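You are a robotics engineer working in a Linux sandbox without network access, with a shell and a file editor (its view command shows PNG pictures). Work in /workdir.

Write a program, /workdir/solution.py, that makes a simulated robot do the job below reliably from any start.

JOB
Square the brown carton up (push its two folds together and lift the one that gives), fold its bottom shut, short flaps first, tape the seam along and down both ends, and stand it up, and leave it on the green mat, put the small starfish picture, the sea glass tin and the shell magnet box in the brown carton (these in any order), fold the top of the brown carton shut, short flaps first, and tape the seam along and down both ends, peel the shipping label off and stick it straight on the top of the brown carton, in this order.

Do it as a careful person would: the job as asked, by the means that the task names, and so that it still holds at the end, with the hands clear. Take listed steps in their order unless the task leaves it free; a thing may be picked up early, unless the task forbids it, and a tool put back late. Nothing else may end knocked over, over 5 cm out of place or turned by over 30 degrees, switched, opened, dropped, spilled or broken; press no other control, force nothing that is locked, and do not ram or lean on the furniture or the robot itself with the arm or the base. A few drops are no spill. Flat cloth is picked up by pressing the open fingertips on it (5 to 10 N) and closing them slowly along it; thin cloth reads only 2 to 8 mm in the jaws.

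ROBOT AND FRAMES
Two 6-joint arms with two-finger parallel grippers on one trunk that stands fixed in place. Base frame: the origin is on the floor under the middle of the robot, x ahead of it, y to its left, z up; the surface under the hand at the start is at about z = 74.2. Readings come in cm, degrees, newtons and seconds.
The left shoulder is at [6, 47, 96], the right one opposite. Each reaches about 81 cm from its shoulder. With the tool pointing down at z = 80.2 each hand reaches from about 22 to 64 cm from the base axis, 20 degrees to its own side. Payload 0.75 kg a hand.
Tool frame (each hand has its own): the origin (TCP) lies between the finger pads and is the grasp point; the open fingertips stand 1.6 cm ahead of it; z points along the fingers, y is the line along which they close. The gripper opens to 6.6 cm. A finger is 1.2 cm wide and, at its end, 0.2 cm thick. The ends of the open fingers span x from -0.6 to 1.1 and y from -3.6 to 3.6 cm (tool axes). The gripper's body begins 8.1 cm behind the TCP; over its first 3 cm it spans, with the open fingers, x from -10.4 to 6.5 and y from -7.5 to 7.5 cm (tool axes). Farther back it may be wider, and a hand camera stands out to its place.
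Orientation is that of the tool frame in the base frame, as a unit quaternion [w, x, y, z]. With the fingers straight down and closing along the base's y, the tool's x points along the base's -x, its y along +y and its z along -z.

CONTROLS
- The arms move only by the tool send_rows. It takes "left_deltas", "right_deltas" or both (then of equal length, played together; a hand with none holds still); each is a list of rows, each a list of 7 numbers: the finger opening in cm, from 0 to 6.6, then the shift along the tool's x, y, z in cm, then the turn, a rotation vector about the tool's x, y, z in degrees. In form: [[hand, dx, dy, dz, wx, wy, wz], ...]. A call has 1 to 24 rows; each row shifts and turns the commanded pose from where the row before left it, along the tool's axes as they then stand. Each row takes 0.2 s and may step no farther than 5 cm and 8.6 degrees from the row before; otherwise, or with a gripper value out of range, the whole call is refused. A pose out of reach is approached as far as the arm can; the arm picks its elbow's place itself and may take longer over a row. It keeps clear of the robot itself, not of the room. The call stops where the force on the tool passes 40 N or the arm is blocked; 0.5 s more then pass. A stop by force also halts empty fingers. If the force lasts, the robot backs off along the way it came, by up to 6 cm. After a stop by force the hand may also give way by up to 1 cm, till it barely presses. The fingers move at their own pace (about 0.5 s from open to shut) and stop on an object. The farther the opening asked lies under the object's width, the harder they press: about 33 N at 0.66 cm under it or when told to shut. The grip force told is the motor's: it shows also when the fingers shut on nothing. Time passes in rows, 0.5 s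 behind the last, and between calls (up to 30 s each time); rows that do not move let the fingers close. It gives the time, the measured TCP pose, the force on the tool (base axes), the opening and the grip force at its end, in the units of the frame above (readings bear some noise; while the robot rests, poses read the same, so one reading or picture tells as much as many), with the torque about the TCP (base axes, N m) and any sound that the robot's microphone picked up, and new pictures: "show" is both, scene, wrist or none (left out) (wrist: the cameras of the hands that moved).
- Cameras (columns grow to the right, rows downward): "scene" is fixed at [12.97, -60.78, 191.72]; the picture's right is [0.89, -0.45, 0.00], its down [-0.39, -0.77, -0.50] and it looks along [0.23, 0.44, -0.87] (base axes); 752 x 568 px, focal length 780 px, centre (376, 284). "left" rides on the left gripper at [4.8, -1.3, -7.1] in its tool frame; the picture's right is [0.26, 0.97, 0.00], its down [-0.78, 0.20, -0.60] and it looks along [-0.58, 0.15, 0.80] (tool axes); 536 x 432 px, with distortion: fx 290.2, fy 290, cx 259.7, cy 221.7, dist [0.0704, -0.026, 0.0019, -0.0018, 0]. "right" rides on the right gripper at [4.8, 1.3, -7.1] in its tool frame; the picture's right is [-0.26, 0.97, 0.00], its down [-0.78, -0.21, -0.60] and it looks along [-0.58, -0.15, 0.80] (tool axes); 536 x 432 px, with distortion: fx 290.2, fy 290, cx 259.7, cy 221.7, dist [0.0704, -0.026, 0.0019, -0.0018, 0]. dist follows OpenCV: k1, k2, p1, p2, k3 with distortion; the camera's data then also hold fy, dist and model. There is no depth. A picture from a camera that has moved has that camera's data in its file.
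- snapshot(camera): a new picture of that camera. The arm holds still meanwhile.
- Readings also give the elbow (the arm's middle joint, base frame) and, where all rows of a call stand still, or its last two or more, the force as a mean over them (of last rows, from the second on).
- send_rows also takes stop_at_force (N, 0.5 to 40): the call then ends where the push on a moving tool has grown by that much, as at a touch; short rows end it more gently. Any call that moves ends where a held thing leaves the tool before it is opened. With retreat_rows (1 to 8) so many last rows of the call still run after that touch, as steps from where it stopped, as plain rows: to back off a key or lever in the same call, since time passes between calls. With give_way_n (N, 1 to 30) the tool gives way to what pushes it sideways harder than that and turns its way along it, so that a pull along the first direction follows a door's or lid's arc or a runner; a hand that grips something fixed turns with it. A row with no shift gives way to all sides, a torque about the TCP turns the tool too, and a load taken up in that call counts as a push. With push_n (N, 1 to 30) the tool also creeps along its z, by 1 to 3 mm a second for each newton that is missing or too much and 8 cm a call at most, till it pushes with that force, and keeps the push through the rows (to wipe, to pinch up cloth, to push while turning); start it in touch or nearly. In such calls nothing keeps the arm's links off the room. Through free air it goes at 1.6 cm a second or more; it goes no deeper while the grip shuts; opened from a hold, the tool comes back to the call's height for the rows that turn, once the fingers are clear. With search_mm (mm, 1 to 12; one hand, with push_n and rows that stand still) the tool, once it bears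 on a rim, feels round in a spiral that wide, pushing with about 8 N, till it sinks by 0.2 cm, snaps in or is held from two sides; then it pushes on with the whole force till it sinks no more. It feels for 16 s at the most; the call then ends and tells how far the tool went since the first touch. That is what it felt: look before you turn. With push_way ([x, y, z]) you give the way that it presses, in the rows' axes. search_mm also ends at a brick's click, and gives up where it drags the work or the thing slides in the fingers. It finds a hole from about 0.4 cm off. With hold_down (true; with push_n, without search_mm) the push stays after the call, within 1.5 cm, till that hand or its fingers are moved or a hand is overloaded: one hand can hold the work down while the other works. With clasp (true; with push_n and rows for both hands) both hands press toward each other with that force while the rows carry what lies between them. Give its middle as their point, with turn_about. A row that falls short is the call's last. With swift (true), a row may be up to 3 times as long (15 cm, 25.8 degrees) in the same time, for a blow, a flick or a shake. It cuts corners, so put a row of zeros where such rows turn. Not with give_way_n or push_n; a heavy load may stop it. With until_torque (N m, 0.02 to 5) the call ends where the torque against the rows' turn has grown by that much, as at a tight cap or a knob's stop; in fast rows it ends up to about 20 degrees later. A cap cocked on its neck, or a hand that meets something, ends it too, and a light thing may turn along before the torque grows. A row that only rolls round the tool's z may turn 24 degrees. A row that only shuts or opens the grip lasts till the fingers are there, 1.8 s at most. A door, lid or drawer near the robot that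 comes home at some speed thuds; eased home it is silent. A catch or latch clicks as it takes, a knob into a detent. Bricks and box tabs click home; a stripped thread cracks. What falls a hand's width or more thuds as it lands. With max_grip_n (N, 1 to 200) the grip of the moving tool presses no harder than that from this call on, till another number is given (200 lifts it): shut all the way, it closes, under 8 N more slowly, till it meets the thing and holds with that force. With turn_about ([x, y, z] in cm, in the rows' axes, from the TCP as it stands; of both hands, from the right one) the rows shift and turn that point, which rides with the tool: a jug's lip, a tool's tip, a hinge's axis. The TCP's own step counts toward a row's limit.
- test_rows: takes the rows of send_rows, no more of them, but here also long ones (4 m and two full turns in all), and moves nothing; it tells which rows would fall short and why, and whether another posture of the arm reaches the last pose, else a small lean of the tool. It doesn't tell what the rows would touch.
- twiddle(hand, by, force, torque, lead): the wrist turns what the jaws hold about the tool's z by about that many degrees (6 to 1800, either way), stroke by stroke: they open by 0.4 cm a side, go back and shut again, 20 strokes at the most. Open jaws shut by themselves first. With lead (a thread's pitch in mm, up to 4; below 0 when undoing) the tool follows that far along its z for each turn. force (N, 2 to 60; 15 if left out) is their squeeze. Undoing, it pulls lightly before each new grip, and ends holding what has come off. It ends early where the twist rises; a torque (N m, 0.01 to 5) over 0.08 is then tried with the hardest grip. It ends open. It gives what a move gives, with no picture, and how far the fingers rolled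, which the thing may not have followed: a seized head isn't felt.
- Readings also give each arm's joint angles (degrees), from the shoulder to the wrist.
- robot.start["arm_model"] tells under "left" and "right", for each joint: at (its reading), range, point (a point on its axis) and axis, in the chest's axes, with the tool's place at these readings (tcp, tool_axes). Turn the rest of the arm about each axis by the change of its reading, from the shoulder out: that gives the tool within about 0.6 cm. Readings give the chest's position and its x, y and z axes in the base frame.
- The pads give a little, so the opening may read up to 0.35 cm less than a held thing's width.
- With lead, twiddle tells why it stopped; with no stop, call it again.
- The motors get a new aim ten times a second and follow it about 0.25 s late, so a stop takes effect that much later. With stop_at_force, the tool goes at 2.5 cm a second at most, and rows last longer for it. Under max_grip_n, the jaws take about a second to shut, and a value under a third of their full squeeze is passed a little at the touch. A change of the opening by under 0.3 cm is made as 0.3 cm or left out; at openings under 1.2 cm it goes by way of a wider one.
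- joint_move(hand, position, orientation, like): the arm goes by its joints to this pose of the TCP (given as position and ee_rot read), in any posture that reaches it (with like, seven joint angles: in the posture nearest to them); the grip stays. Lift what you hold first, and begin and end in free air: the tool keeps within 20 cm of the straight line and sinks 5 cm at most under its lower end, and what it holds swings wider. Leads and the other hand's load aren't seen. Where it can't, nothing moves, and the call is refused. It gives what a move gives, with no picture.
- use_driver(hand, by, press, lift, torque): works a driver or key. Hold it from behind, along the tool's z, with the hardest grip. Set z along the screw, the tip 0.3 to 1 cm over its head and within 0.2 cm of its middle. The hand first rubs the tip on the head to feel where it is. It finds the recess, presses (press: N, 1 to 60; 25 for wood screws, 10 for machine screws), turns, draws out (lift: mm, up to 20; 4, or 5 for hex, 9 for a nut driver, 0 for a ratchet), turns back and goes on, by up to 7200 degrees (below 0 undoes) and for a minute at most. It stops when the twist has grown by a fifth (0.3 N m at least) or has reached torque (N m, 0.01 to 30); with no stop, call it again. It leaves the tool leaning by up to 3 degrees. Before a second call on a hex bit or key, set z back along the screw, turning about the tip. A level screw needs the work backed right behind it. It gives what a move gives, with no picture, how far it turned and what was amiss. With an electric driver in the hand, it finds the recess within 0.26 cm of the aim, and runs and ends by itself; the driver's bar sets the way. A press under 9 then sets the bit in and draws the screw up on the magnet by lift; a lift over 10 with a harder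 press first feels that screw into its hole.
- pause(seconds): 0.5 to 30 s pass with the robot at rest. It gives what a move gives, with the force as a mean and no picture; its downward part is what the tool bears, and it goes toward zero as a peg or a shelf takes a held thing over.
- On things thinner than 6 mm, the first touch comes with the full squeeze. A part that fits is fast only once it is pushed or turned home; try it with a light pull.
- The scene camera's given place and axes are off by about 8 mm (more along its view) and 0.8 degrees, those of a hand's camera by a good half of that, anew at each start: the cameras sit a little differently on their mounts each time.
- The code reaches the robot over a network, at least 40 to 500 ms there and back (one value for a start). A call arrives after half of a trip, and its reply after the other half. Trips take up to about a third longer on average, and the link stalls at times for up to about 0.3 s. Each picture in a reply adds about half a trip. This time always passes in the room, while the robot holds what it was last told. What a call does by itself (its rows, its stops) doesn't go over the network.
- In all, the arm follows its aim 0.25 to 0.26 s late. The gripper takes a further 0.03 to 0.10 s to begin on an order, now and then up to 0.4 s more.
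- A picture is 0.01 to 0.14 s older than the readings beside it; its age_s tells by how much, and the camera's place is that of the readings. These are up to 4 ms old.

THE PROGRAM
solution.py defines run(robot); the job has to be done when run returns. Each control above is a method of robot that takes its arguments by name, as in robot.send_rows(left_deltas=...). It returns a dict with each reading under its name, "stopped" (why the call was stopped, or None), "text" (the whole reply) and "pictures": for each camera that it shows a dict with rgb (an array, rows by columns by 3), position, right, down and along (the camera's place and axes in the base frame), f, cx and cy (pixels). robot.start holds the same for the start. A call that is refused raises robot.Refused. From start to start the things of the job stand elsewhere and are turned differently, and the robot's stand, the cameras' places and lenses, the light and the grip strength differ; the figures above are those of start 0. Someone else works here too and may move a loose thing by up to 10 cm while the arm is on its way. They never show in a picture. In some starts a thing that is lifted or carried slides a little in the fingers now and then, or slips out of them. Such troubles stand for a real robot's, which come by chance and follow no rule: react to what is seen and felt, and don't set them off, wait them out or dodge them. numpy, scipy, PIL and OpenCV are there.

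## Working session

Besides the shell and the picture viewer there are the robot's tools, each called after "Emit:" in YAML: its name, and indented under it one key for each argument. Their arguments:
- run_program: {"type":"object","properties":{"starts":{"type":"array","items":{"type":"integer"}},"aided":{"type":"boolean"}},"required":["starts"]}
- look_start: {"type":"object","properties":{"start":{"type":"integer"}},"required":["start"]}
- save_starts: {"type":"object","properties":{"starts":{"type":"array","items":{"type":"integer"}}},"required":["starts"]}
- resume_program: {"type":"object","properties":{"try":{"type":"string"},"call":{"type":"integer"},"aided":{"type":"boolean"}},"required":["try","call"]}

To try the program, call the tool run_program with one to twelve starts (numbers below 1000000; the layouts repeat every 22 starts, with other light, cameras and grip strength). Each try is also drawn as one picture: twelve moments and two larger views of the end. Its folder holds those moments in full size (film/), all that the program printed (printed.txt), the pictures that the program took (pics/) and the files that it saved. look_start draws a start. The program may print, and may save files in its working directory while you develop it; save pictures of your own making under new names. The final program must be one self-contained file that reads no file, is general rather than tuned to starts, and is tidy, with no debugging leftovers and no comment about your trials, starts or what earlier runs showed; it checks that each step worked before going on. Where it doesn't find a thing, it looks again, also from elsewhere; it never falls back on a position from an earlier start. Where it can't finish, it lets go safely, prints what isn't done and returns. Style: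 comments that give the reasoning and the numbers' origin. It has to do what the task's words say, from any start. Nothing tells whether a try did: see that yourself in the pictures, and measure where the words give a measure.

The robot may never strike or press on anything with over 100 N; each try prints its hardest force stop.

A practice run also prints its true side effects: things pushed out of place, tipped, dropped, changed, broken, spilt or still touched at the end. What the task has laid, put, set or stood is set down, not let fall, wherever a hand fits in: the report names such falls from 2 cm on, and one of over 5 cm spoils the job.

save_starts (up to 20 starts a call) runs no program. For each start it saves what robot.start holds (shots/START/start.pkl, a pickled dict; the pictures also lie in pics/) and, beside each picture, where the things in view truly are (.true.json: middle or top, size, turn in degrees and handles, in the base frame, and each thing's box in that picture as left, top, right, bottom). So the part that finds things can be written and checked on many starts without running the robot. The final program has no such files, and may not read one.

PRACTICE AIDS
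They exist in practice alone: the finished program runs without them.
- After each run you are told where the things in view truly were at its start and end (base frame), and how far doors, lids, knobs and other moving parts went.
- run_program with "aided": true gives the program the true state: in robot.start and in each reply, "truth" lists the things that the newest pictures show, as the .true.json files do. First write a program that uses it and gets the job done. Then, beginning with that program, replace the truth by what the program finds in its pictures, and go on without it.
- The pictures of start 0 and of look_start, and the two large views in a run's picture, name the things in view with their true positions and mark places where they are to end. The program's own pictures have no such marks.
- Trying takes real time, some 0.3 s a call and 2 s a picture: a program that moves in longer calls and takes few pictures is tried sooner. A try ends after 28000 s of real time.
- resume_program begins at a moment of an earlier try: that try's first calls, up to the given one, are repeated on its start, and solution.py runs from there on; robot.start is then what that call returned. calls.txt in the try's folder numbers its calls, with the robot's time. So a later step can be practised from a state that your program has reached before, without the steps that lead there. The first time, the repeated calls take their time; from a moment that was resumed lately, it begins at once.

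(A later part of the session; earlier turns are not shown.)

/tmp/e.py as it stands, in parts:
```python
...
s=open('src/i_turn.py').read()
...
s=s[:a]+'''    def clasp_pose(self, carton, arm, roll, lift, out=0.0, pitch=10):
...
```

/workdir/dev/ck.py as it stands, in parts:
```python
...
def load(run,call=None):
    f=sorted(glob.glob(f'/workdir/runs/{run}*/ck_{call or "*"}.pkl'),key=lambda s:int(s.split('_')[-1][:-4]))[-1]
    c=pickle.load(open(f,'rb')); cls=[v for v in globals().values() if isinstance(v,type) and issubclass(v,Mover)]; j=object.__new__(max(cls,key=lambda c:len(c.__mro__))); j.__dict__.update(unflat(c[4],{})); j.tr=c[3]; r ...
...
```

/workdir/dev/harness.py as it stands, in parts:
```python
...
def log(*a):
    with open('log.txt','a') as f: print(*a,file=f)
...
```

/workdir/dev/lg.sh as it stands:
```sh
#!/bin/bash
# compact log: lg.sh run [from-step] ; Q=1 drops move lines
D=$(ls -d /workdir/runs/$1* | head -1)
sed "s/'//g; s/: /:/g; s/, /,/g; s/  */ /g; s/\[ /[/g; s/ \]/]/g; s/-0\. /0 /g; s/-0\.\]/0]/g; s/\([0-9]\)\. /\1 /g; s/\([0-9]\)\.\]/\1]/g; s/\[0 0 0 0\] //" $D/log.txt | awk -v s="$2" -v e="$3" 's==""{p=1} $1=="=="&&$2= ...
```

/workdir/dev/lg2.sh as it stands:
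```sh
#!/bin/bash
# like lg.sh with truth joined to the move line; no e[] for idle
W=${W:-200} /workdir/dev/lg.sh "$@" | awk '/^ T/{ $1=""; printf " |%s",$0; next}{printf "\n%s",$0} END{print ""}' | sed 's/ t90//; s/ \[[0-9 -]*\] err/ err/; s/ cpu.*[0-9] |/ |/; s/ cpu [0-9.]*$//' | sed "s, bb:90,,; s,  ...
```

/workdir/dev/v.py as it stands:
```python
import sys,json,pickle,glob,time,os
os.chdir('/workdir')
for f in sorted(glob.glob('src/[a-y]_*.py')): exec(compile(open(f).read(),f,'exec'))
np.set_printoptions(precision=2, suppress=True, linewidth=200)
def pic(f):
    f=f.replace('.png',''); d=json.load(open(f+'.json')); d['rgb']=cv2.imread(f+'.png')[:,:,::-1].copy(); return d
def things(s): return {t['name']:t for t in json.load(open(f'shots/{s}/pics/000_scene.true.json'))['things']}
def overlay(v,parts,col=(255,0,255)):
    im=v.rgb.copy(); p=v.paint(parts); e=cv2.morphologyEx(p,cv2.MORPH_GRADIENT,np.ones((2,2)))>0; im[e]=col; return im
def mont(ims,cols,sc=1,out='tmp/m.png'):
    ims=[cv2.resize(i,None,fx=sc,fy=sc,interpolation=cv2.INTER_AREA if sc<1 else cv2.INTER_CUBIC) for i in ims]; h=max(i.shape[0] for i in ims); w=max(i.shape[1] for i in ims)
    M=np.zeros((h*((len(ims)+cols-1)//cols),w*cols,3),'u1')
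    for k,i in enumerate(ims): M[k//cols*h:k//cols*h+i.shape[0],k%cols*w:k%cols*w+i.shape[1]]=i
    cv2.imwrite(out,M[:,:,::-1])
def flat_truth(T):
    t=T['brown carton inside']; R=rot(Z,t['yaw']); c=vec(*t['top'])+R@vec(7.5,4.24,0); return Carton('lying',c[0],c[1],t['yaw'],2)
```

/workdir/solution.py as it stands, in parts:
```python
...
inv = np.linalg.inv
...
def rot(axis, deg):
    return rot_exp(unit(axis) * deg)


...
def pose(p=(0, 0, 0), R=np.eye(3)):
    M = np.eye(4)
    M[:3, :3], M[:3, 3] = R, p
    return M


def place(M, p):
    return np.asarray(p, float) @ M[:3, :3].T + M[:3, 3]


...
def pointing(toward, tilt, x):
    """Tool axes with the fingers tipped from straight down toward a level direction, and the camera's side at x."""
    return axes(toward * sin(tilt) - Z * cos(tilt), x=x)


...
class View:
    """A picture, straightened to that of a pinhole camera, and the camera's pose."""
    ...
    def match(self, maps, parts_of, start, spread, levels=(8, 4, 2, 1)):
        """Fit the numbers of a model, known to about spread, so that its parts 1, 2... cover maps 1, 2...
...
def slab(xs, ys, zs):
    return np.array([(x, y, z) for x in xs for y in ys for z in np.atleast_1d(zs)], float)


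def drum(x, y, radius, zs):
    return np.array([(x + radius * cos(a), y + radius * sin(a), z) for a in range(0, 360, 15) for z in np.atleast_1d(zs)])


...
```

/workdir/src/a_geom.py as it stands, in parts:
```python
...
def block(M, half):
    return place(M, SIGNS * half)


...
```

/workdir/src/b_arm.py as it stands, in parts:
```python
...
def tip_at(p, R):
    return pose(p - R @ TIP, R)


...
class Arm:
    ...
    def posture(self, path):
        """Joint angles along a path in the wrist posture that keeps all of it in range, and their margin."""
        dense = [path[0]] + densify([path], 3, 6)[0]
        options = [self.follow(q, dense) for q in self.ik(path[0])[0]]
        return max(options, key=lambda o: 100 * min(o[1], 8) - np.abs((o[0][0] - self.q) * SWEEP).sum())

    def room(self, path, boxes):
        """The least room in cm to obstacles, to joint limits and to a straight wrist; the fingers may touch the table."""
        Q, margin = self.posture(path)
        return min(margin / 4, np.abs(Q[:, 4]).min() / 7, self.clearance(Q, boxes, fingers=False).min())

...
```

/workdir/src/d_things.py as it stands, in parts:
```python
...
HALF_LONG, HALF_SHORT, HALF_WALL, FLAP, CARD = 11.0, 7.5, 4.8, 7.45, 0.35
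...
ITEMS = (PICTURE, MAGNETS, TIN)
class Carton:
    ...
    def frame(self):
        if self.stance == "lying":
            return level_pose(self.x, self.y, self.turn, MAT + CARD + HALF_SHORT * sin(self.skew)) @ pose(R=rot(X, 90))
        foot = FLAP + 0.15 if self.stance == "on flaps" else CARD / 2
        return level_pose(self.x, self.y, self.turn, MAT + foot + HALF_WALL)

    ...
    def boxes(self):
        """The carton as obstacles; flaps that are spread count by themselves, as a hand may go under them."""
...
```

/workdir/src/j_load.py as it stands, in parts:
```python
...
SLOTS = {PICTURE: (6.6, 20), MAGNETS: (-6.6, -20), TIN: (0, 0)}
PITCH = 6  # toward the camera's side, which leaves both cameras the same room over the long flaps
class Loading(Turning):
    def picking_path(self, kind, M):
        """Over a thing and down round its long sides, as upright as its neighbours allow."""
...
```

```bash
cd /workdir; for r in runs/0[3-7]*; do n=$(ls $r/pics 2>/dev/null | grep -c "_left.png"); m=$(ls $r/pics 2>/dev/null | grep -c "_right.png"); echo -n "$(basename $r):$n/$m "; done; echo; W=200 dev/lg2.sh 064 | head -40 | cut -c1-200; ls runs/064*
```

```text
030_start7:0/0 031_start7:1/2 032_start7:1/1 033_start7:2/1 034_start7:0/1 035_start7:2/1 036_start7:10/0 037_start7:3/0 038_start7:1/0 039_start7:1/0 040_start10:11/10 040_start12:11/10 040_start13:12/1 040_start14:13/9 040_start2:13/9 040_start7:11/10 041_start19:1/1 041_start2:1/1 041_start9:1/1 042_start19:28/28 042_start2:28/28 042_start9:28/27 043_start0:1/1 043_start13:1/1 043_start7:1/1 043_start9:1/1 044_start0:12/7 044_start9:17/15 045_start0:12/11 045_start9:9/10 046_start15:8/7 046_start9:10/11 047_start9:0/0 048_start9:0/0 049_start15:13/13 049_start9:14/13 050_start15:0/2 051_start15:0/1 052_start15:1/1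 053_start15:1/1 054_start15:1/1 055_start15:0/0 056_start15:0/0 057_start15:0/0 058_start15:0/0 059_start15:0/0 060_start15:0/0 061_start15:0/0 062_start15:3/0 063_start15:3/2 064_start15:0/6 065_start15:1/3 066_start15:0/0 067_start15:0/0 068_start15:3/0 069_start15:15/0 070_start15:10/0 071_start15:1/15 072_start15:10/0 073_start15:2/0 074_start0:12/13 074_start1:8/7 074_start10:19/18 074_start2:21/14 074_start3:12/9 074_start7:12/6 075_start0:16/12 075_start1:14/12 075_start10:17/17 075_start11:12/13 075_start12:13/15 075_start3:17/16 075_start4:14/14 075_start5:18/14 075_start6:14/12 075_start7:13/12 075_start8:16/14 075_start9:23/14 

resumed /workdir/runs/063_start15/ck_513.pkl gun2 12.2
== gun2 call 513 t 1166
 spot tape gun 0.88 [45.6 -45.7] 5 err [-0.3 -0.1] 2
 spot tape gun 0.92 [45.7 -45.7] 4 err [-0.2 -0.1] 1
523 r[42.7 -47.7 78.1] e[-0.1 -0.1 0] F[1 -1 2] g5 | bt:90 ft:90 lt:90 C[49.9,1.0,79.2] y-52
524 r[42.8 -47.6 75.1] e[0 0 0] F[1 -1 1] g5
525 r[42.8 -47.7 75] e[0 -0.1 -0.1] F[2 -1 8] g2.3
528 r[60.1 -48.5 90.2] e[-0.1 0 -0.8] F[0 0 -7] g2.2 | bt:90 ft:90 lt:90 C[49.9,1.0,79.2] y-52 G[0.3 0.2 -0.2] tw-0,-4
true gun [0.3 0.2 76.6] -4.210007808949263 {name:blue tape gun,centre:[45.7,-45.3,90.3],size:[30.7,12.5,5.8],yaw:8.0,tilt:4,foot_top_z:[86.2,94.4],handles:[[36.7,-48.3,91.1]]}
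== show call 532 t 1202
true gun [0.9 -0.1 76.2] -9.201420205261202 {name:blue tape gun,centre:[61.4,-23.7,90.6],size:[30.7,12.5,5.8],yaw:120.0,tilt:92,foot_top_z:[80.5,100.6],handles:[[65.7,-31.2,94.6]]}
true gun [0.8 -0.2 76.2] -8.712611407806829 {name:blue tape gun,centre:[60.4,-22.8,97.9],size:[30.7,12.5,5.8],yaw:117.0,tilt:96,foot_top_z:[82.4,113.5],handles:[[62.7,-27.7,105.8]]}
== tape2 call 547 t 1224
 carton [43.9 -4.1] turn -51.8 skew 90 err [-0.0 -0.4] turn 0.2 skew 0 agree 0.98 misfit 1091 | bt:90 ft:90 rt:90 C[49.9,1.0,79.2] y-52 G[18.9 15.3 8.0] tw96,-99
552 r[53.4 -15.6 79.1] e[0.3 0.2 0.2] F[1 0 -3] g2.2 | bt:90 ft:90 rt:90 C[49.9,1.0,79.2] y-52 G[-0.1 -0.1 -0.0] tw0,-0
556 r[53 -15.2 79.1] e[0.3 -0.1 0.1] F[4 0 -6] g2.2 | bt:90 ft:90 rt:90 C[49.8,1.0,79.2] y-52 G[-0.0 -0.0 -0.1] tw1,-1
557 r[52.7 -15 79.1] e[0.3 -0.2 0.1] F[5 0 -6] g2.2
558 r[52.6 -14.8 79] e[0.4 -0.2 0.1] F[4 0 -6] g2.2 | bt:90 ft:90 rt:90 C[49.8,1.0,79.2] y-52 G[-0.1 -0.0 -0.1] tw1,-0
559 r[52.3 -14.4 79.1] e[0.3 -0.1 0.1] F[5 0 -8] g2.2 | bt:90 ft:90 rt:90 C[49.8,1.0,79.2] y-52 G[-0.0 0.0 -0.0] tw1,-1
560 r[52 -14.2 79.1] e[0.3 -0.1 0.1] F[5 0 -7] g2.2 | bt:90 ft:90 rt:90 C[49.8,1.0,79.2] y-52 G[-0.1 -0.0 -0.1] tw0,-1
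561 r[51.9 -13.9 79.1] e[0.3 -0.1 0.1] F[5 0 -8] g2.2 | bt:90 ft:90 rt:90 C[49.8,1.0,79.2] y-52 G[-0.1 0.0 0.0] tw1,-0
562 r[51.7 -13.7 79] e[0.4 -0.2 0] F[5 0 -7] g2.2 | bt:90 ft:90 rt:90 C[49.8,1.0,79.2] y-52 G[-0.1 -0.0 -0.0] tw0,-1
563 r[51.6 -13.6 79] e[0.6 -0.4 0.1] F[5 0 -7] g2.2 | bt:90 ft:90 rt:90 C[49.8,1.0,79.2] y-52 G[0.0 0.0 -0.0] tw1,-0
564 r[51.6 -13.6 78.9] e[0.7 -0.6 0] F[4 -1 -8] g2.2 | bt:90 ft:90 rt:90 C[49.8,1.0,79.2] y-52 G[-0.1 -0.0 -0.1] tw1,-0
565 !! heard:rip
565 r[51.3 -13.6 79] e[0 -0.2 0] F[4 -4 -5] g2.2 | bt:90 ft:90 rt:90 C[49.8,1.0,79.2] y-52 G[-0.1 0.0 -0.0] tw2,-0
566 !! heard:snap,rip
566 r[51.2 -13.3 80.3] e[-0.1 0.1 0.3] F[2 -4 -6] g2.2 | bt:90 ft:90 rt:90 C[49.8,1.0,79.2] y-52 G[-0.2 0.1 -0.0] tw3,-1
567 !! heard:rip
567 r[51.5 -13.1 85] e[0.2 0.3 1.3] F[0 -2 -3] g2.2 | bt:90 ft:90 rt:90 C[49.8,1.0,79.2] y-52 G[-0.1 0.2 -0.1] tw3,-1
568 r[50.9 -12.8 85.6] e[-0.4 0.6 1.1] F[0 0 -7] g2.2 | bt:90 ft:90 rt:90 C[49.8,1.0,79.2] y-52 G[0.0 0.1 0.0] tw2,0
569 r[51 -12.7 86.6] e[-0.2 0.6 1] F[5 0 -6] g2.2 | bt:90 ft:90 rt:90 C[49.8,1.0,79.2] y-52 G[0.1 -0.0 -0.1] tw1,-1
570 r[50.1 -12 85.9] e[-0.3 0.4 0.3] F[4 0 -6] g2.2 | bt:90 ft:90 rt:90 C[49.8,1.0,79.2] y-52 G[0.1 0.0 -0.0] tw1,-1
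571 !! heard:rip
571 r[49.3 -11.3 85.4] e[-0.4 0.2 0] F[3 1 -2] g2.2 | bt:90 ft:90 rt:90 C[49.8,1.0,79.2] y-52 G[0.0 -0.0 -0.0] tw1,-1
572 !! heard:rip,rip,rip
572 r[44.1 -4.8 85.3] e[-0.5 0.2 0] F[3 2 -1] g2.2 | bt:90 ft:90 rt:90 C[49.8,1.0,79.2] y-52 G[-0.0 0.0 0.0] tw1,-1
573 !! heard:rip
573 r[43.3 -3.9 85.3] e[-0.7 0.2 0] F[3 1 -1] g2.2 | bt:90 ft:90 rt:90 C[49.8,1.0,79.2] y-52 G[-0.0 0.0 -0.0] tw0,-1
calls.txt
ck_513.pkl
ck_532.pkl
ck_547.pkl
film
film.png
log.txt
looks.pkl
pics
printed.txt
solution.py
```

```bash
cd /workdir; cat > tmp/a.py <<'E'
exec(open('/workdir/dev/ck.py').read())
j=load('064',532); R=j.right
print(open(glob.glob('runs/064*/solution.py')[0]).read().split('GUN_GRIP =')[1].split('\n')[0])
G0=pose((-3.5, -1.7, 76.6), pointing(X, 5, X))
ims=[]
def shape(s):
    return [(drum(3.9,0.8,s[0],(74.6,79.4)),2),(drum(3.9,0.8,s[1],79.4),3),(drum(3.9,0.8,s[2],79.4),1),(slab((-15.35,s[3]),(-2.8,-0.6),(s[4],s[5])),1)]
for n in (592,595,604,610):
    v=View(pic(glob.glob(f'runs/064*/pics/{n}_right.png')[0])); v.pose=R.mount
    pv=pose(G0[:3,3])
    def parts(p,s=(5.4,3.9,3.7,-2.2,75.8,77.9)):
        M=inv(G0)@pv@pose((p[0],p[3],p[1]),rot(Y,p[2]))@inv(pv)
        return [(place(M,c),k) for c,k in shape(s)]
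    fit,a=v.match([v.blue,v.orange],parts,np.zeros(4),(0.8,0.8,12,0.2))
    print(n,fit,a,v.misfit); ims+=[overlay(v,parts(fit)),np.uint8(np.dstack([v.orange,v.card*0.5,v.blue])*255)]
mont(ims,4,0.75)
E
python3 tmp/a.py
```

```text
 pose((-3.5, -1.7, 76.6), pointing(X, 10, X))
592 [-0.   0.4 11.5  0. ] 0.739040732383728 20942.181640625
595 [ 0.4 -0.7  6.9  0.3] 0.822562038898468 14995.837890625
604 [ 0.9 -0.8  0.5  0.3] 0.8065053820610046 14613.3623046875
610 [ 1.  -0.8 -1.4  0.2] 0.8111051321029663 13918.70703125
```

View /workdir/tmp/m.png

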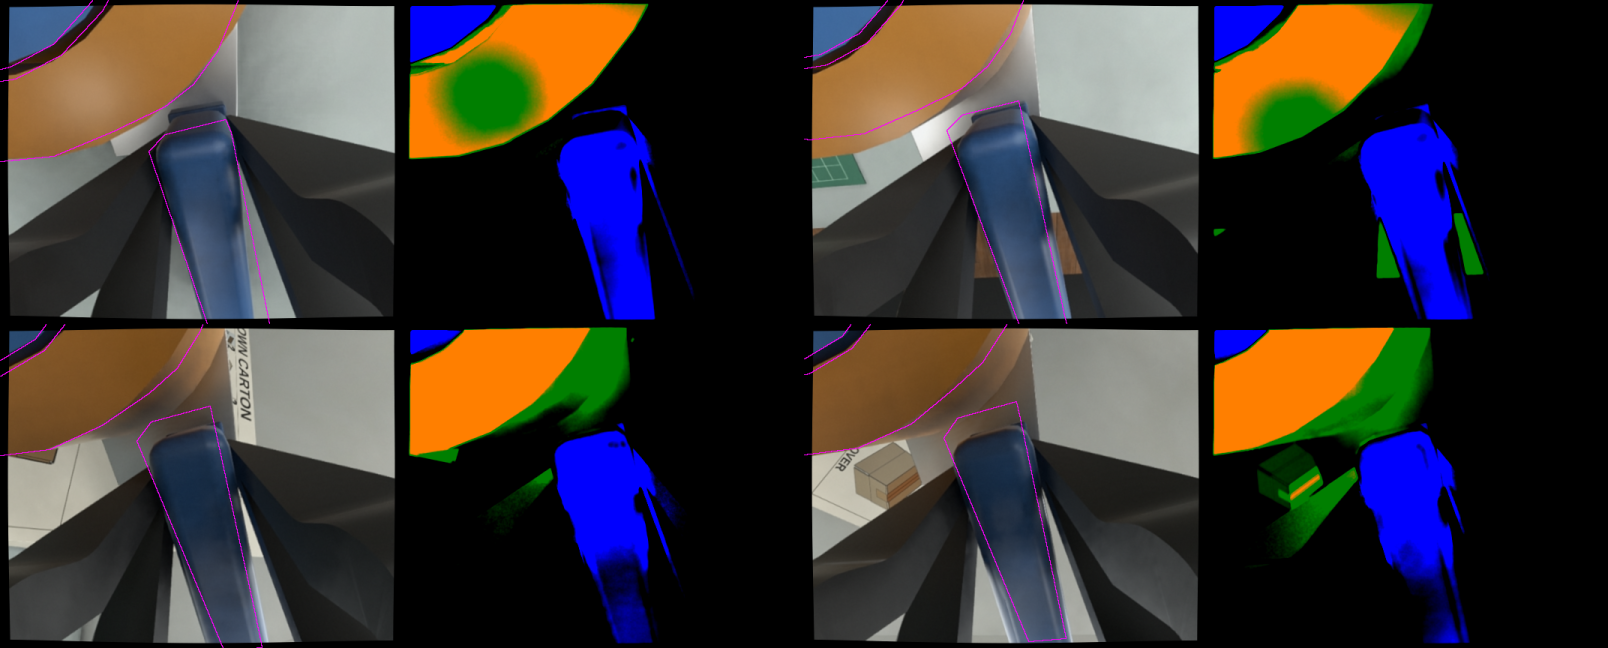

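```bash
cd /workdir; for n in 0 4 10; do echo "### $n"; W=200 dev/lg2.sh 075_start$n load | tail -14 | cut -c1-170; done
```

```text
### 0
482 l[38 1.7 95.6] e[-0.3 0 -0.3] F[2 -4 -1] g5.9 | bt:-61 ft:-61 lw:88 C[45.9,2.2,79.2] y-85
 spot sea glass tin 0.93 [45.2 34.1] 7 err [-0.2 0.1] 134
487 l[45.6 33.9 79.5] e[0 -0.2 0] F[1 1 1] g6.6
491 l[45.5 34.2 75.9] e[0.3 0.1 0.4] F[2 -1 1] g6.6
493 l[45.2 34 75.4] e[0 -0.1 -0.1] F[1 1 6] g5.3
494 l[44.9 34.1 77.3] e[-0.3 0 -0.2] F[3 0 -2] g5.2
495 l[44.9 34.1 83.1] e[-0.4 0 -0.4] F[0 0 -4] g5.2
 carton [38.3 1.8] turn -85.0 skew 90 err [-0.1 0.4] turn 0.4 skew 2 agree 0.94 misfit 3696 | bt:-61 ft:-61 lw:88 C[45.9,2.2,79.2] y-85
 File "solution.py",line 1710,in put_in
 self.go({left:path[:3]},1.2)
 File "solution.py",line 434,in go
 raise Trouble("the path is out of the %s arms range" % arm.name)
<run_path>.Trouble:the path is out of the left arms range

### 4
448 l[38.1 1.9 95.7] e[0.2 0.1 -0.3] F[0 -1 -2] g6.1 | bt:-65 ft:-66 C[45.4,2.2,79.2] y-86
 spot shell magnet box 0.81 [37.8 39.8] -152 err [-0.1 0] -0
456 l[37.7 39.3 79.2] e[0.2 -0.3 0.1] F[-2 1 0] g6.6 | bt:-65 ft:-66 C[45.4,2.2,79.2] y-86
460 l[38.1 39.9 75.5] e[0.3 0 0.4] F[0 1 1] g6.6
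464 l[37.8 39.7 75.1] e[0 -0.2 0] F[0 0 0] g4.9
465 l[37.9 39.7 77.1] e[0.1 -0.1 0] F[0 0 -3] g4.9
466 l[37.7 39.7 83.2] e[-0.1 -0.2 0.1] F[1 0 -4] g4.9
 carton [37.9 1.7] turn -85.8 skew 90 err [0.1 0.2] turn 0.1 skew 1 agree 0.96 misfit 2816 | bt:-65 ft:-66 C[45.4,2.2,79.2] y-86
 File "solution.py",line 1710,in put_in
 self.go({left:path[:3]},1.2)
 File "solution.py",line 434,in go
 raise Trouble("the path is out of the %s arms range" % arm.name)
<run_path>.Trouble:the path is out of the left arms range

### 10
503 l[42.1 1.6 96.1] e[-0.1 0 0.2] F[4 -4 1] g5.8
 spot sea glass tin 0.92 [64.9 41] -7 err [0.1 -0.1] -81
508 l[64.7 41.3 79.5] e[-0.2 -0.1 0] F[-3 1 1] g6.5 | ft:-66 C[49.7,2.5,79.2] y-85
512 l[65.3 41.1 76] e[0.4 0.1 0.5] F[3 0 0] g6.5
516 l[65 40.9 76.2] e[0.1 -0.1 0.7] F[2 0 0] g5.2
517 l[64.8 40.9 77.7] e[-0.1 -0.1 0.2] F[1 0 -3] g5.2
518 l[64.7 41 83.6] e[-0.2 -0.1 0.1] F[-1 0 -2] g5.2
 carton [42.1 1.6] turn -86.8 skew 90 err [0.0 -0.2] turn -1.4 skew 1 agree 0.92 misfit 1216 | bt:-64 ft:-66 C[49.7,2.5,79.2] y-85
 File "solution.py",line 1710,in put_in
 self.go({left:path[:3]},1.2)
 File "solution.py",line 434,in go
 raise Trouble("the path is out of the %s arms range" % arm.name)
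<run_path>.Trouble:the path is out of the left arms range
```

```bash
cd /workdir; echo "### 8"; W=220 dev/lg2.sh 075_start8 spread load | cut -c1-200;  W=220 dev/lg2.sh 075_start8 fold2 | cut -c1-200; echo "### 9";  W=220 dev/lg2.sh 075_start9 fold | cut -c1-220; echo "### 12";  W=220 dev/lg2.sh 075_start12 fold | cut -c1-220
```

```text
### 8

== spread call 428 t 896
 carton [37.3 2.3] turn -85.3 skew 90 err [-0.2 0.3] turn 0.3 skew 3 agree 0.99 misfit 1917 | lw:87 C[45.1,2.9,79.2] y-86
437 l[44.6 4 94.2] e[0 0.1 0] F[4 -2 0] g4.5 r[30 0.7 94.4] e[0 0 0.2] F[0 0 -2] g4.5
438 l[44.4 4.1 90] e[-0.2 0.2 0.3] F[1 -1 1] g4.5 r[30.1 0.6 90.2] e[0 -0.1 0.5] F[1 1 1] g4.5
442 l[44.7 3.9 89.6] e[0.1 0 0] F[0 0 1] g0.3 r[30.1 0.6 89.5] e[0 -0.1 -0.2] F[1 1 1] g0.3 | bt:3 ft:3 lw:87 C[45.1,2.8,79.2] y-86
443 l[45.2 3.6 89.7] e[-0.1 0 0] F[-3 2 0] g0.3 r[30.6 0.2 89.5] e[-0.2 -0.1 -0.2] F[-3 -2 0] g0.3 | bt:3 ft:2 lw:87 C[45.5,2.6,79.2] y-86
444 l[46.9 3 89.5] e[-0.9 -0.9 0.1] F[-11 1 2] g0.78 r[29.2 -0.2 89.4] e[1.1 -0.3 0] F[11 5 0] g0.7 | bt:-10 ft:-12 lw:87 C[45.6,1.9,79.2] y-87
445 l[49.3 3.4 88.8] e[-0.8 -0.7 0.5] F[-13 3 6] g1.8 r[27 -0.2 88.8] e[1 -0.1 0.4] F[9 3 7] g1.7 | bt:-32 ft:-35 lw:87 C[45.6,2.1,79.2] y-87
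446 l[51.7 4 86.3] e[0.1 -0.2 0.6] F[1 -4 8] g3.1 r[24.2 -0.2 85.7] e[-0.2 0 0] F[-2 -3 6] g3.2 | bt:-83 ft:-76 lw:87 C[45.7,2.2,79.2] y-87
447 l[50.1 4.2 83.9] e[0.3 0.1 0.4] F[-1 1 6] g0 r[25.7 0 83.5] e[-0.4 0 0] F[-2 0 6] g0 | bt:-103 ft:-99 lw:87 C[45.7,2.2,79.2] y-87
448 l[50.1 4.2 83.6] e[0.2 0.1 0.2] F[1 -1 5] g0 r[25.7 -0.1 83.1] e[-0.4 -0.1 -0.3] F[0 2 6] g0 | bt:-107 ft:-102 lw:87 C[45.7,2.2,79.2] y-87
452 l[44.6 3.5 89.2] e[-0.1 0 -0.4] F[3 -3 -1] g0 r[31.7 0.4 90.3] e[0.4 0 0.6] F[-3 -3 -1] g0 | bt:-63 ft:-66 lw:87 C[45.6,2.2,79.2] y-87
453 l[44.4 3.6 95.1] e[-0.3 0 -0.6] F[1 1 -2] g0 r[31.8 0.3 95.8] e[0.5 -0.1 0.2] F[0 1 -1] g0
 carton [38.1 1.7] turn -85.5 skew 90 err [0.1 0.3] turn 1.0 skew 3 agree 0.98 misfit 2729 | C[45.6,2.2,79.2] y-87
== load call 459 t 972

== fold2 call 547 t 1123
 carton [37.8 2.2] turn -85.0 skew 90 err [-0.1 0.4] turn 1.5 skew 3 agree 0.98 misfit 2672 | bt:-63 ft:-66 lw:87 C[45.5,2.6,79.2] y-87
557 l[34.5 15 93.6] e[0.1 0 -0.2] F[4 -2 0] g0 r[41.1 -10.5 93.8] e[-0.2 0.2 0] F[2 2 -1] g0
558 l[35.3 8.7 87.4] e[0.3 0.1 0.1] F[4 -3 4] g0 r[41 -4.4 87.8] e[0.3 -0.1 0.5] F[2 0 5] g0 | bt:-63 ft:-66 lt:52 lw:87 rt:51 C[45.8,3.0,79.2] y-86
559 l[35.2 8 85.2] e[0.2 -0.2 0.5] F[2 -2 6] g0 r[40.8 -3.7 85.5] e[0.1 0.2 0.8] F[1 2 6] g0 | bt:-63 ft:-66 lt:76 lw:87 rt:74 C[45.8,3.0,79.2] y-86
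560 l[35 8.4 83.3] e[0 0 -0.2] F[-2 0 4] g0 r[40.6 -4.1 83.5] e[-0.1 0 0] F[0 0 4] g0 | bt:-63 ft:-66 lt:99 lw:87 rt:96 C[45.8,3.0,79.2] y-86
561 l[34.9 9.4 80.5] e[0 -0.5 0.1] F[4 -9 12] g0 r[40.7 -5.4 80.5] e[-0.1 0.1 0.2] F[0 5 9] g0 | lt:136 lw:87 rt:136 C[45.8,3.0,79.2] y-86
566 l[35.1 10.1 87.9] e[0.2 0.9 -0.5] F[-4 3 0] g0 r[40.9 -5.3 88] e[0.1 -0.4 -0.4] F[-1 -3 -1] g0 | bt:-63 ft:-66 lt:82 lw:88 rt:83 C[45.5,3.8,79.2] y-87
567 l[35.2 10.1 93.6] e[0.2 0.8 -0.8] F[-1 1 -2] g0 r[40.8 -5 93.9] e[0 -0.1 -0.5] F[0 0 -2] g0
 File "solution.py",line 1943,in g
 try:return f(s,*a,**k)
 File "solution.py",line 483,in travel
 raise Trouble("the path is out of the %s arms range" % arm.name)
<run_path>.Trouble:the path is out of the left arms range

### 9

== fold call 232 t 583
 carton [39.9 -7.6] turn -47.4 skew 76 err [0.1 0.3] turn 0.4 skew 0 agree 0.96 misfit 2778 | lw:76 C[33.1,-11.4,86.6] y-48
242 l[30.3 -0.5 101.4] e[-0.1 0 -0.2] F[2 -3 0] g4.5 r[49.4 -14.8 102.1] e[0 -0.1 0.5] F[-3 -1 -1] g4.5
243 l[30.3 -0.5 96.8] e[-0.1 -0.1 -0.3] F[4 -5 1] g4.5 r[49.6 -14.9 97.1] e[0.2 -0.2 0] F[0 0 1] g4.5
246 l[30.4 -0.4 97.2] e[0.1 0.1 0.1] F[2 -2 -1] g0.36 r[49.4 -14.7 96.9] e[0 0 -0.2] F[0 -2 0] g0.32 | lb:2 lw:76 C[33.0,-11.2,86.6] y-47
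247 l[30.7 -0.3 97.1] e[0 0.1 0] F[2 -4 1] g0.32 r[49.3 -13.8 97.1] e[0 -0.2 0] F[-2 -4 -2] g0.32 | C[34.3,-12.4,86.7] y-47
248 l[32.3 -2.2 97] e[-0.2 0.2 0.2] F[-8 9 -1] g0.8 r[48.2 -12.5 96.7] e[0.7 -0.8 -0.1] F[8 -3 3] g0.86 | lb:16 lw:91 rb:19 C[34.8,-13.0,86.6] y-46
249 l[34 -3.8 96.3] e[0 0.1 0.5] F[-6 4 3] g1.6 r[46.6 -10.6 95.9] e[0.6 -0.5 0.1] F[8 -4 4] g1.6 | bb:-3 fb:-4 lb:36 lw:98 rb:38 C[35.9,-13.8,86.6] y-42
250 l[35.1 -5.1 94.2] e[0 0 1.1] F[1 -4 7] g3.1 r[44.8 -8.7 93.7] e[-0.1 0.2 0.6] F[2 2 9] g3.2 | bb:-2 fb:-3 lb:66 lw:94 rb:70 C[35.0,-13.2,86.6] y-42
251 l[33.9 -3.9 92.7] e[0 -0.1 1.8] F[-3 3 14] g0 r[45.8 -10 90.8] e[-0.3 0.2 -0.2] F[0 1 5] g0 | bb:-3 lb:76 lw:92 rb:98 C[34.9,-13.2,86.6] y-42
252 l[32.6 -2.7 88.1] e[-0.4 0.1 0.3] F[4 -6 4] g0 r[47 -11.4 87.6] e[0 -0.2 -0.1] F[0 3 4] g0 | bb:-4 bt:2 lb:138 lw:92 rb:144 C[34.6,-12.7,86.6] y-43
257 l[33.8 -3.1 96.9] e[0.5 0.1 1] F[-5 4 -2] g0 r[46.5 -10.4 95.9] e[-0.2 0.3 0] F[0 0 -2] g0 | lb:81 rb:88 C[34.7,-12.4,86.6] y-45
258 l[33.8 -3.1 102.9] e[0.5 0.2 1] F[-4 5 -3] g0 r[46.4 -10.5 101.7] e[-0.3 0.3 -0.2] F[0 0 -1] g0
 carton [40.2 -6.8] turn -44.9 skew 90 err [0.1 0.3] turn -0.1 skew 1 agree 0.98 misfit 2399
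264 l[48.5 1.4 96.7] e[0.2 0 -0.2] F[4 -3 0] g0 r[31.9 -14.8 96.7] e[-0.1 0.2 -0.2] F[-1 0 0] g0
265 l[45.7 -1.3 96.5] e[0.4 0.3 -0.5] F[6 1 0] g0 r[34.9 -12 96.8] e[-0.1 0 -0.1] F[-2 -2 1] g0 | bb:8 fb:9 lb:81 rb:88 C[34.8,-11.8,86.6] y-46
266 l[45.3 -1.9 96.3] e[1.8 1.5 0.1] F[4 12 1] g0 r[36.6 -10.3 96.2] e[-0.2 -0.1 0] F[-9 -11 5] g0 | bb:17 fb:30 lb:83 lw:91 rb:88 C[35.0,-11.7,86.6] y-48
267 l[48.5 1.5 96.9] e[0.2 0.2 0] F[-4 4 -1] g0 r[32.1 -14.7 96.8] e[0 0.2 -0.1] F[2 2 0] g0 | bb:5 fb:12 ft:2 lb:81 rb:87 C[34.5,-12.3,86.6] y-47
 carton [40.3 -6.6] turn -46.2 skew 90 err [0.3 0.4] turn 0.6 skew -0 agree 0.97 misfit 2270
276 l[33.4 -3.1 100.7] e[-0.2 -0.2 0.3] F[0 -2 -1] g0 r[46.9 -10.5 100.3] e[-0.1 -0.2 -0.1] F[3 2 1] g0
277 l[34.2 -3.9 92.9] e[-0.1 -0.2 0.7] F[-3 4 0] g0 r[46.1 -9.6 92.3] e[-0.2 0 0.2] F[0 0 1] g0 | bb:5 fb:12 lb:81 rb:87 C[34.6,-12.1,86.6] y-46
278 l[33.8 -3.7 91.1] e[-0.3 -0.2 0.2] F[-3 1 1] g0 r[46.6 -9.9 91.5] e[0.1 -0.2 0.6] F[6 2 18] g0 | fb:18 ft:5 lb:96 rb:88 C[34.3,-12.5,86.6] y-46
279 l[32.3 -3 88.3] e[-0.8 -0.5 0.5] F[4 -9 4] g0 r[47.4 -9.9 90.9] e[0 0.8 3.2] F[-1 9 27] g0 | bb:-7 bt:-4 fb:34 ft:16 lb:135 lw:92 rb:97 C[33.4,-13.3,86.3] y-48 t89
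280 STOP stopped in row 2 (right hand):the force on the tool passed its limit at 40 N (the readings are from after the stop); the commande
 File "solution.py",line 450,in settle
 self.play({arm:[arm.q] * 2 for arm in off})
 File "solution.py",line 414,in play
 raise (Shortfall if "blocked" in stopped else Trouble)("the arm was stopped:" + stopped)
<run_path>.Trouble:the arm was stopped:stopped in row 2 (right hand):the force on the tool passed its limit at 40 N (the readings are from after the stop); the commanded pose is now the measured one

### 12

== fold call 211 t 456
 carton [41.8 -7.2] turn -46.8 skew 75 err [0.1 -0.4] turn 0.3 skew 1 agree 0.99 misfit 1031 | lw:74 C[34.9,-10.2,86.6] y-47
219 l[32 -0.1 101.6] e[-0.2 0.1 -0.1] F[6 -6 3] g4.5 r[51.5 -14 101.8] e[0.1 0.2 0.2] F[-4 -2 -2] g4.5
220 l[31.6 -0.1 97] e[-0.6 0.1 -0.1] F[4 -6 1] g4.5 r[51.5 -13.8 97.2] e[0.2 0.4 0] F[1 1 1] g4.5
223 l[32.2 -0.2 96.9] e[0 0 -0.2] F[-2 2 0] g0.35 r[51.4 -14.3 97.3] e[0 -0.1 0.2] F[3 2 1] g0.28 | lw:74 C[35.2,-10.7,86.6] y-46
224 l[32.7 -0.5 97] e[-0.1 0 -0.1] F[2 -5 1] g0.32 r[51.5 -13.8 97.4] e[0.2 -0.2 0.3] F[-3 -3 -2] g0.28 | lw:88 C[36.6,-12.1,86.7] y-46
225 l[34.1 -2.1 96.9] e[-0.4 0.3 0.1] F[-8 9 -1] g0.77 r[50.3 -12.5 97.1] e[0.8 -0.9 0.2] F[9 0 2] g0.8 | lb:15 rb:17 C[36.8,-12.5,86.6] y-46
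226 l[35.8 -3.9 96.2] e[-0.2 0.1 0.4] F[-10 10 2] g1.6 r[48.4 -10.5 96.3] e[0.4 -0.4 0.5] F[6 -2 4] g1.5 | bb:-2 fb:-4 lb:31 lw:98 rb:41 C[38.3,-13.7,86.6] y-43
227 l[37.1 -5.2 94.1] e[0 -0.1 1] F[3 -5 6] g3.1 r[46.9 -8.7 93.9] e[-0.1 0.2 0.8] F[2 1 9] g3.1 | bb:-2 fb:-3 lb:62 lw:93 rb:71 C[38.1,-13.5,86.6] y-41
228 l[35.7 -3.7 91] e[-0.2 0.1 0] F[-3 6 3] g0 r[47.9 -10.2 91] e[-0.2 0 0.1] F[1 1 5] g0 | lb:97 rb:95 C[36.8,-12.6,86.6] y-43
229 l[34.8 -2.9 87.9] e[-0.1 -0.1 0.1] F[6 -6 3] g0 r[49.2 -11.3 87.9] e[0.1 -0.1 0.2] F[-1 4 3] g0 | bb:-2 fb:-2 lb:142 lw:88 rb:138 C[36.8,-12.6,86.6] y-43
231 l[35.3 -3.2 95.9] e[-0.1 0.1 0.1] F[-4 4 -2] g0 r[48.7 -10.7 96] e[0 0.1 0.1] F[0 0 -2] g0 | lb:91 lw:87 rb:89 C[36.6,-12.6,86.6] y-44
232 l[35.4 -3.1 101.9] e[0 0.1 0.1] F[-3 5 -2] g0 r[48.6 -10.8 101.7] e[0 0 -0.2] F[-1 -1 -2] g0
 carton [42.2 -7.9] turn -43.8 skew 90 err [0.1 -0.6] turn 0.2 skew 3 agree 0.99 misfit 1201 | lw:87 rb:89 C[36.6,-12.6,86.6] y-44
 paths = self.reach_for_carton(paths_for,0)
 File "solution.py",line 1121,in reach_for_carton
 self.go({arm:path[0] for arm,path in paths.items()},1)
 File "solution.py",line 434,in go
 raise Trouble("the path is out of the %s arms range" % arm.name)
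<run_path>.Trouble:the path is out of the right arms range
```

```bash
cd /workdir; cat > tmp/a.py <<'E'
import glob,re
for r in sorted(glob.glob('/workdir/runs/07[45]*')):
    L=open(r+'/log.txt').read().split('\n'); step=None; out=[]
    rows=[]
    for i,l in enumerate(L):
        if l.startswith('=='): step=l.split()[1]
        m=re.match(r'(\d+)  [lr]\[',l)
        if m and step in('fold','fold2'):
            T=L[i+1] if L[i+1].startswith('    T') else ''
            d=dict((k,int(v)) for k,v in re.findall(r' (\w\w):(-?\d+)',T))
            e=re.findall(r'e\[([^\]]*)\] F\[([^\]]*)\]',l)
            rows.append((step,int(m.group(1)),d,e,T))
    for k,(s,n,d,e,T) in enumerate(rows):
        a,b,c,f=('lb','rb','bb','fb') if s=='fold' else ('lt','rt','bt','ft')
        if max(d.get(a,0),d.get(b,0))>120:
            p=rows[k-1][2]; nx=rows[k+1] if k+1<len(rows) else (0,0,{})
            later=[(x[2].get(c),x[2].get(f)) for x in rows[k+2:k+7] if x[2]]
            print(r[-11:],s,'before',p.get(a),p.get(b),'lw',p.get('lw'),'| max',d.get(a),d.get(b),'lw',d.get('lw'),[x[1] for x in e],'settles',nx[1]-n-2,'rest',nx[2].get(a),nx[2].get(b),later[-3:])
E
python3 tmp/a.py
```

```text
/074_start0 fold before 93 96 lw 92 | max 137 145 lw 91 [' 5 -8  4', '-1  3  6'] settles 3 rest 86 88 [(9, 9), (27, 30), (84, 90)]
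074_start10 fold before 104 90 lw 92 | max 143 135 lw 91 [' 4 -7  4', '-2  3  3'] settles 3 rest 86 83 [(8, 10), (18, 34), (80, 88)]
/074_start2 fold before 75 97 lw 92 | max 111 145 lw 91 [' 2 -6  6', '-4  4  7'] settles 3 rest 96 96 [(7, 10), (20, 36), (86, 89)]
/074_start2 fold2 before 102 94 lw 87 | max 136 136 lw 87 [' 8 -9  6', '-4  3  5'] settles 3 rest 82 83 [(-23, -37), (28, 26), (90, 84)]
/075_start0 fold before 92 90 lw 91 | max 143 135 lw 90 [' 3 -8  3', '-2  4  3'] settles 3 rest 87 86 [(7, 9), (24, 34), (89, 90)]
/075_start1 fold before 75 94 lw 92 | max 112 143 lw 90 [' 3 -5  5', '-3  4  4'] settles 3 rest 87 87 [(8, 10), (22, 35), (84, 90)]
075_start10 fold before 98 101 lw 92 | max 142 142 lw 93 [' 3 -7  4', '-1  5  5'] settles 3 rest 86 82 [(8, 10), (19, 28), (80, 90)]
075_start11 fold before 92 98 lw 92 | max 138 145 lw 92 [' 4 -7  4', '-3  4  6'] settles 3 rest 87 88 [(8, 10), (23, 36), (86, 90)]
075_start12 fold before 97 95 lw 89 | max 142 138 lw 88 [' 6 -6  3', '-1  4  3'] settles 0 rest 91 89 []
/075_start3 fold before 76 99 lw 92 | max 137 144 lw 92 [' 3 -6  6', '-3  4  6'] settles 1 rest 84 88 [(8, 10), (24, 33), (83, 90)]
/075_start4 fold before 101 98 lw 92 | max 144 144 lw 92 [' 4 -7  4', '-1  4  4'] settles 3 rest 84 82 [(8, 10), (20, 26), (84, 90)]
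/075_start5 fold before 92 91 lw 92 | max 142 139 lw 92 [' 4 -7  4', '-1  6  5'] settles 3 rest 87 82 [(7, 9), (21, 31), (82, 90)]
/075_start5 fold2 before 98 102 lw 89 | max 135 139 lw 89 ['  8 -10   3', '-6  1 10'] settles 3 rest 82 85 [(-26, -31), (29, 18), (90, 87)]
/075_start6 fold before 100 96 lw 92 | max 146 139 lw 93 [' 4 -9  4', '-2  4  4'] settles 3 rest 84 88 [(8, 9), (27, 32), (82, 89)]
/075_start7 fold before 74 94 lw 92 | max 103 145 lw 91 [' 3 -6  7', '-4  3  5'] settles 3 rest 92 88 [(7, 9), (23, 33), (83, 90)]
/075_start8 fold before 100 97 lw 92 | max 144 140 lw 92 [' 4 -5  6', '0 3 5'] settles 2 rest 88 78 [(8, 10), (16, 14), (4, 3)]
/075_start8 fold before 99 105 lw 88 | max 141 141 lw 86 [' 7 -7  3', '-8 -2  3'] settles 2 rest 88 87 [(8, 10), (27, 32), (90, 90)]
/075_start8 fold2 before 99 96 lw 87 | max 136 136 lw 87 [' 4 -9 12', '0 5 9'] settles 3 rest 82 83 []
/075_start9 fold before 76 98 lw 92 | max 138 144 lw 92 [' 4 -6  4', '0 3 4'] settles 3 rest 81 88 [(8, 9), (17, 30), (5, 12)]
/075_start9 fold before 96 88 lw 90 | max 135 97 lw 92 [' 4 -9  4', '-1  9 27'] settles -281 rest None None []
```

```bash
cd /workdir; cat >> dev/ck.py <<'E'
def at(run,step):
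    for f in glob.glob(f'/workdir/runs/{run}/ck_*'):
        if pickle.load(open(f,'rb'))[2]==step: return load(run,f.split('_')[-1][:-4])
E
cat > tmp/a.py <<'E'
exec(open('/workdir/dev/ck.py').read())
for run in ('075_start0','075_start4','075_start10'):
    j=at(run,'load'); L=j.left; print(run,j.carton.x,j.carton.turn,L.zero)
    for kind in ITEMS:
        p=j.picking_path(kind,j.places[kind]); body,half=kind.boxes[0]; corners=block(inv(p[2])@j.places[kind]@body,half)
        along, lean = SLOTS[kind]; floor=75.1
        def path(side, back):
            self=j
            R = rot(Z, self.carton.turn) @ rot(Y, -lean) @ pointing(-side * Y, PITCH, side * Y)
            spots = corners @ R.T
            at = place(self.carton.frame, (along, 0, 0)) - spots.mean(0)
            down = pose((at[0], at[1], floor - spots[:, 2].min()), R)
            above = tip_at(place(self.carton.rim, (0, 0, FLAP + 4.5)), rot(self.carton.frame[:3, 1], lean - back) @ R)
            return [above] + [down @ pose(-up * Z) for up in (7, 2.5, 0)]
        for back in (10,20,30):
            for side in (1,-1):
                Q,m=L.posture(path(side,back)); print('  ',kind.name[:8],back,side,'%.0f'%m,'room %.1f'%L.room(path(side,back),[]),Q[0].round(),Q[-1].round(),'s%.0f'%np.abs(Q[:,4]).min())
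E
python3 tmp/a.py | head -38
```

```text
075_start0 38.29596618541037 -85.04162468931351 [-0.9  0.1 -0.2  3.8  0.1  1.9]
   starfish 10 1 14 room 3.6 [  51.   39.   48.   11.   88. -125.] [  53.   56.   55.   19.   56. -132.] s56
   starfish 10 -1 19 room 4.7 [55. 33. 59. -0. 77. 60.] [56. 51. 65.  6. 44. 59.] s44
   starfish 20 1 14 room 3.6 [  48.   31.   64.   17.   73. -131.] [  53.   56.   55.   19.   56. -132.] s56
   starfish 20 -1 19 room 4.7 [52. 26. 72.  6. 62. 56.] [56. 51. 65.  6. 44. 59.] s44
   starfish 30 1 14 room 3.6 [  46.   26.   76.   27.   61. -140.] [  53.   56.   55.   19.   56. -132.] s56
   starfish 30 -1 19 room 4.7 [50. 21. 83. 16. 48. 49.] [56. 51. 65.  6. 44. 59.] s44
   shell ma 10 1 3 room 0.7 [  51.   39.   48.   11.   88. -125.] [  53.   58.   50.   -5.   92. -120.] s88
   shell ma 10 -1 16 room 4.0 [55. 33. 59. -0. 77. 60.] [ 57.  53.  60. -15.  82.  65.] s77
   shell ma 20 1 3 room 0.7 [  48.   31.   64.   17.   73. -131.] [  53.   58.   50.   -5.   92. -120.] s73
   shell ma 20 -1 16 room 4.0 [52. 26. 72.  6. 62. 56.] [ 57.  53.  60. -15.  82.  65.] s62
   shell ma 30 1 3 room 0.7 [  46.   26.   76.   27.   61. -140.] [  53.   58.   50.   -5.   92. -120.] s61
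   shell ma 30 -1 16 room 4.0 [50. 21. 83. 16. 48. 49.] [ 57.  53.  60. -15.  82.  65.] s48
   sea glas 10 1 14 room 3.5 [  51.   39.   48.   11.   88. -125.] [  53.   56.   53.    5.   74. -124.] s74
   sea glas 10 -1 19 room 4.7 [55. 33. 59. -0. 77. 60.] [57. 51. 62. -6. 63. 64.] s63
   sea glas 20 1 14 room 3.5 [  48.   31.   64.   17.   73. -131.] [  53.   56.   53.    5.   74. -124.] s73
   sea glas 20 -1 19 room 4.7 [52. 26. 72.  6. 62. 56.] [57. 51. 62. -6. 63. 64.] s62
   sea glas 30 1 14 room 3.5 [  46.   26.   76.   27.   61. -140.] [  53.   56.   53.    5.   74. -124.] s61
   sea glas 30 -1 19 room 4.7 [50. 21. 83. 16. 48. 49.] [57. 51. 62. -6. 63. 64.] s48
075_start4 37.890085090742495 -85.69733083831198 [ 1.2 -0.1 -0.3 -4.   0.9  0.1]
   starfish 10 1 16 room 3.9 [  51.   38.   49.   11.   88. -126.] [  53.   54.   57.   19.   56. -133.] s56
   starfish 10 -1 20 room 5.0 [54. 32. 60.  0. 76. 59.] [56. 50. 66.  7. 43. 58.] s43
   starfish 20 1 16 room 3.9 [  48.   30.   64.   18.   73. -132.] [  53.   54.   57.   19.   56. -133.] s56
   starfish 20 -1 20 room 5.0 [52. 25. 73.  7. 62. 55.] [56. 50. 66.  7. 43. 58.] s43
   starfish 30 1 16 room 3.9 [  46.   25.   76.   27.   61. -141.] [  53.   54.   57.   19.   56. -133.] s56
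   starfish 30 -1 20 room 5.0 [50. 20. 84. 16. 49. 48.] [56. 50. 66.  7. 43. 58.] s43
   shell ma 10 1 4 room 1.1 [  51.   38.   49.   11.   88. -126.] [  53.   57.   52.   -5.   91. -121.] s88
   shell ma 10 -1 18 room 4.5 [54. 32. 60.  0. 76. 59.] [ 57.  52.  62. -15.  81.  64.] s76
   shell ma 20 1 4 room 1.1 [  48.   30.   64.   18.   73. -132.] [  53.   57.   52.   -5.   91. -121.] s73
   shell ma 20 -1 18 room 4.5 [52. 25. 73.  7. 62. 55.] [ 57.  52.  62. -15.  81.  64.] s62
   shell ma 30 1 4 room 1.1 [  46.   25.   76.   27.   61. -141.] [  53.   57.   52.   -5.   91. -121.] s61
   shell ma 30 -1 18 room 4.5 [50. 20. 84. 16. 49. 48.] [ 57.  52.  62. -15.  81.  64.] s49
   sea glas 10 1 15 room 3.8 [  51.   38.   49.   11.   88. -126.] [  53.   55.   55.    5.   74. -124.] s74
   sea glas 10 -1 20 room 5.0 [54. 32. 60.  0. 76. 59.] [56. 50. 64. -6. 63. 63.] s63
   sea glas 20 1 15 room 3.8 [  48.   30.   64.   18.   73. -132.] [  53.   55.   55.    5.   74. -124.] s73
   sea glas 20 -1 20 room 5.0 [52. 25. 73.  7. 62. 55.] [56. 50. 64. -6. 63. 63.] s62
   sea glas 30 1 15 room 3.8 [  46.   25.   76.   27.   61. -141.] [  53.   55.   55.    5.   74. -124.] s61
   sea glas 30 -1 20 room 5.0 [50. 20. 84. 16. 49. 48.] [56. 50. 64. -6. 63. 63.] s49
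```

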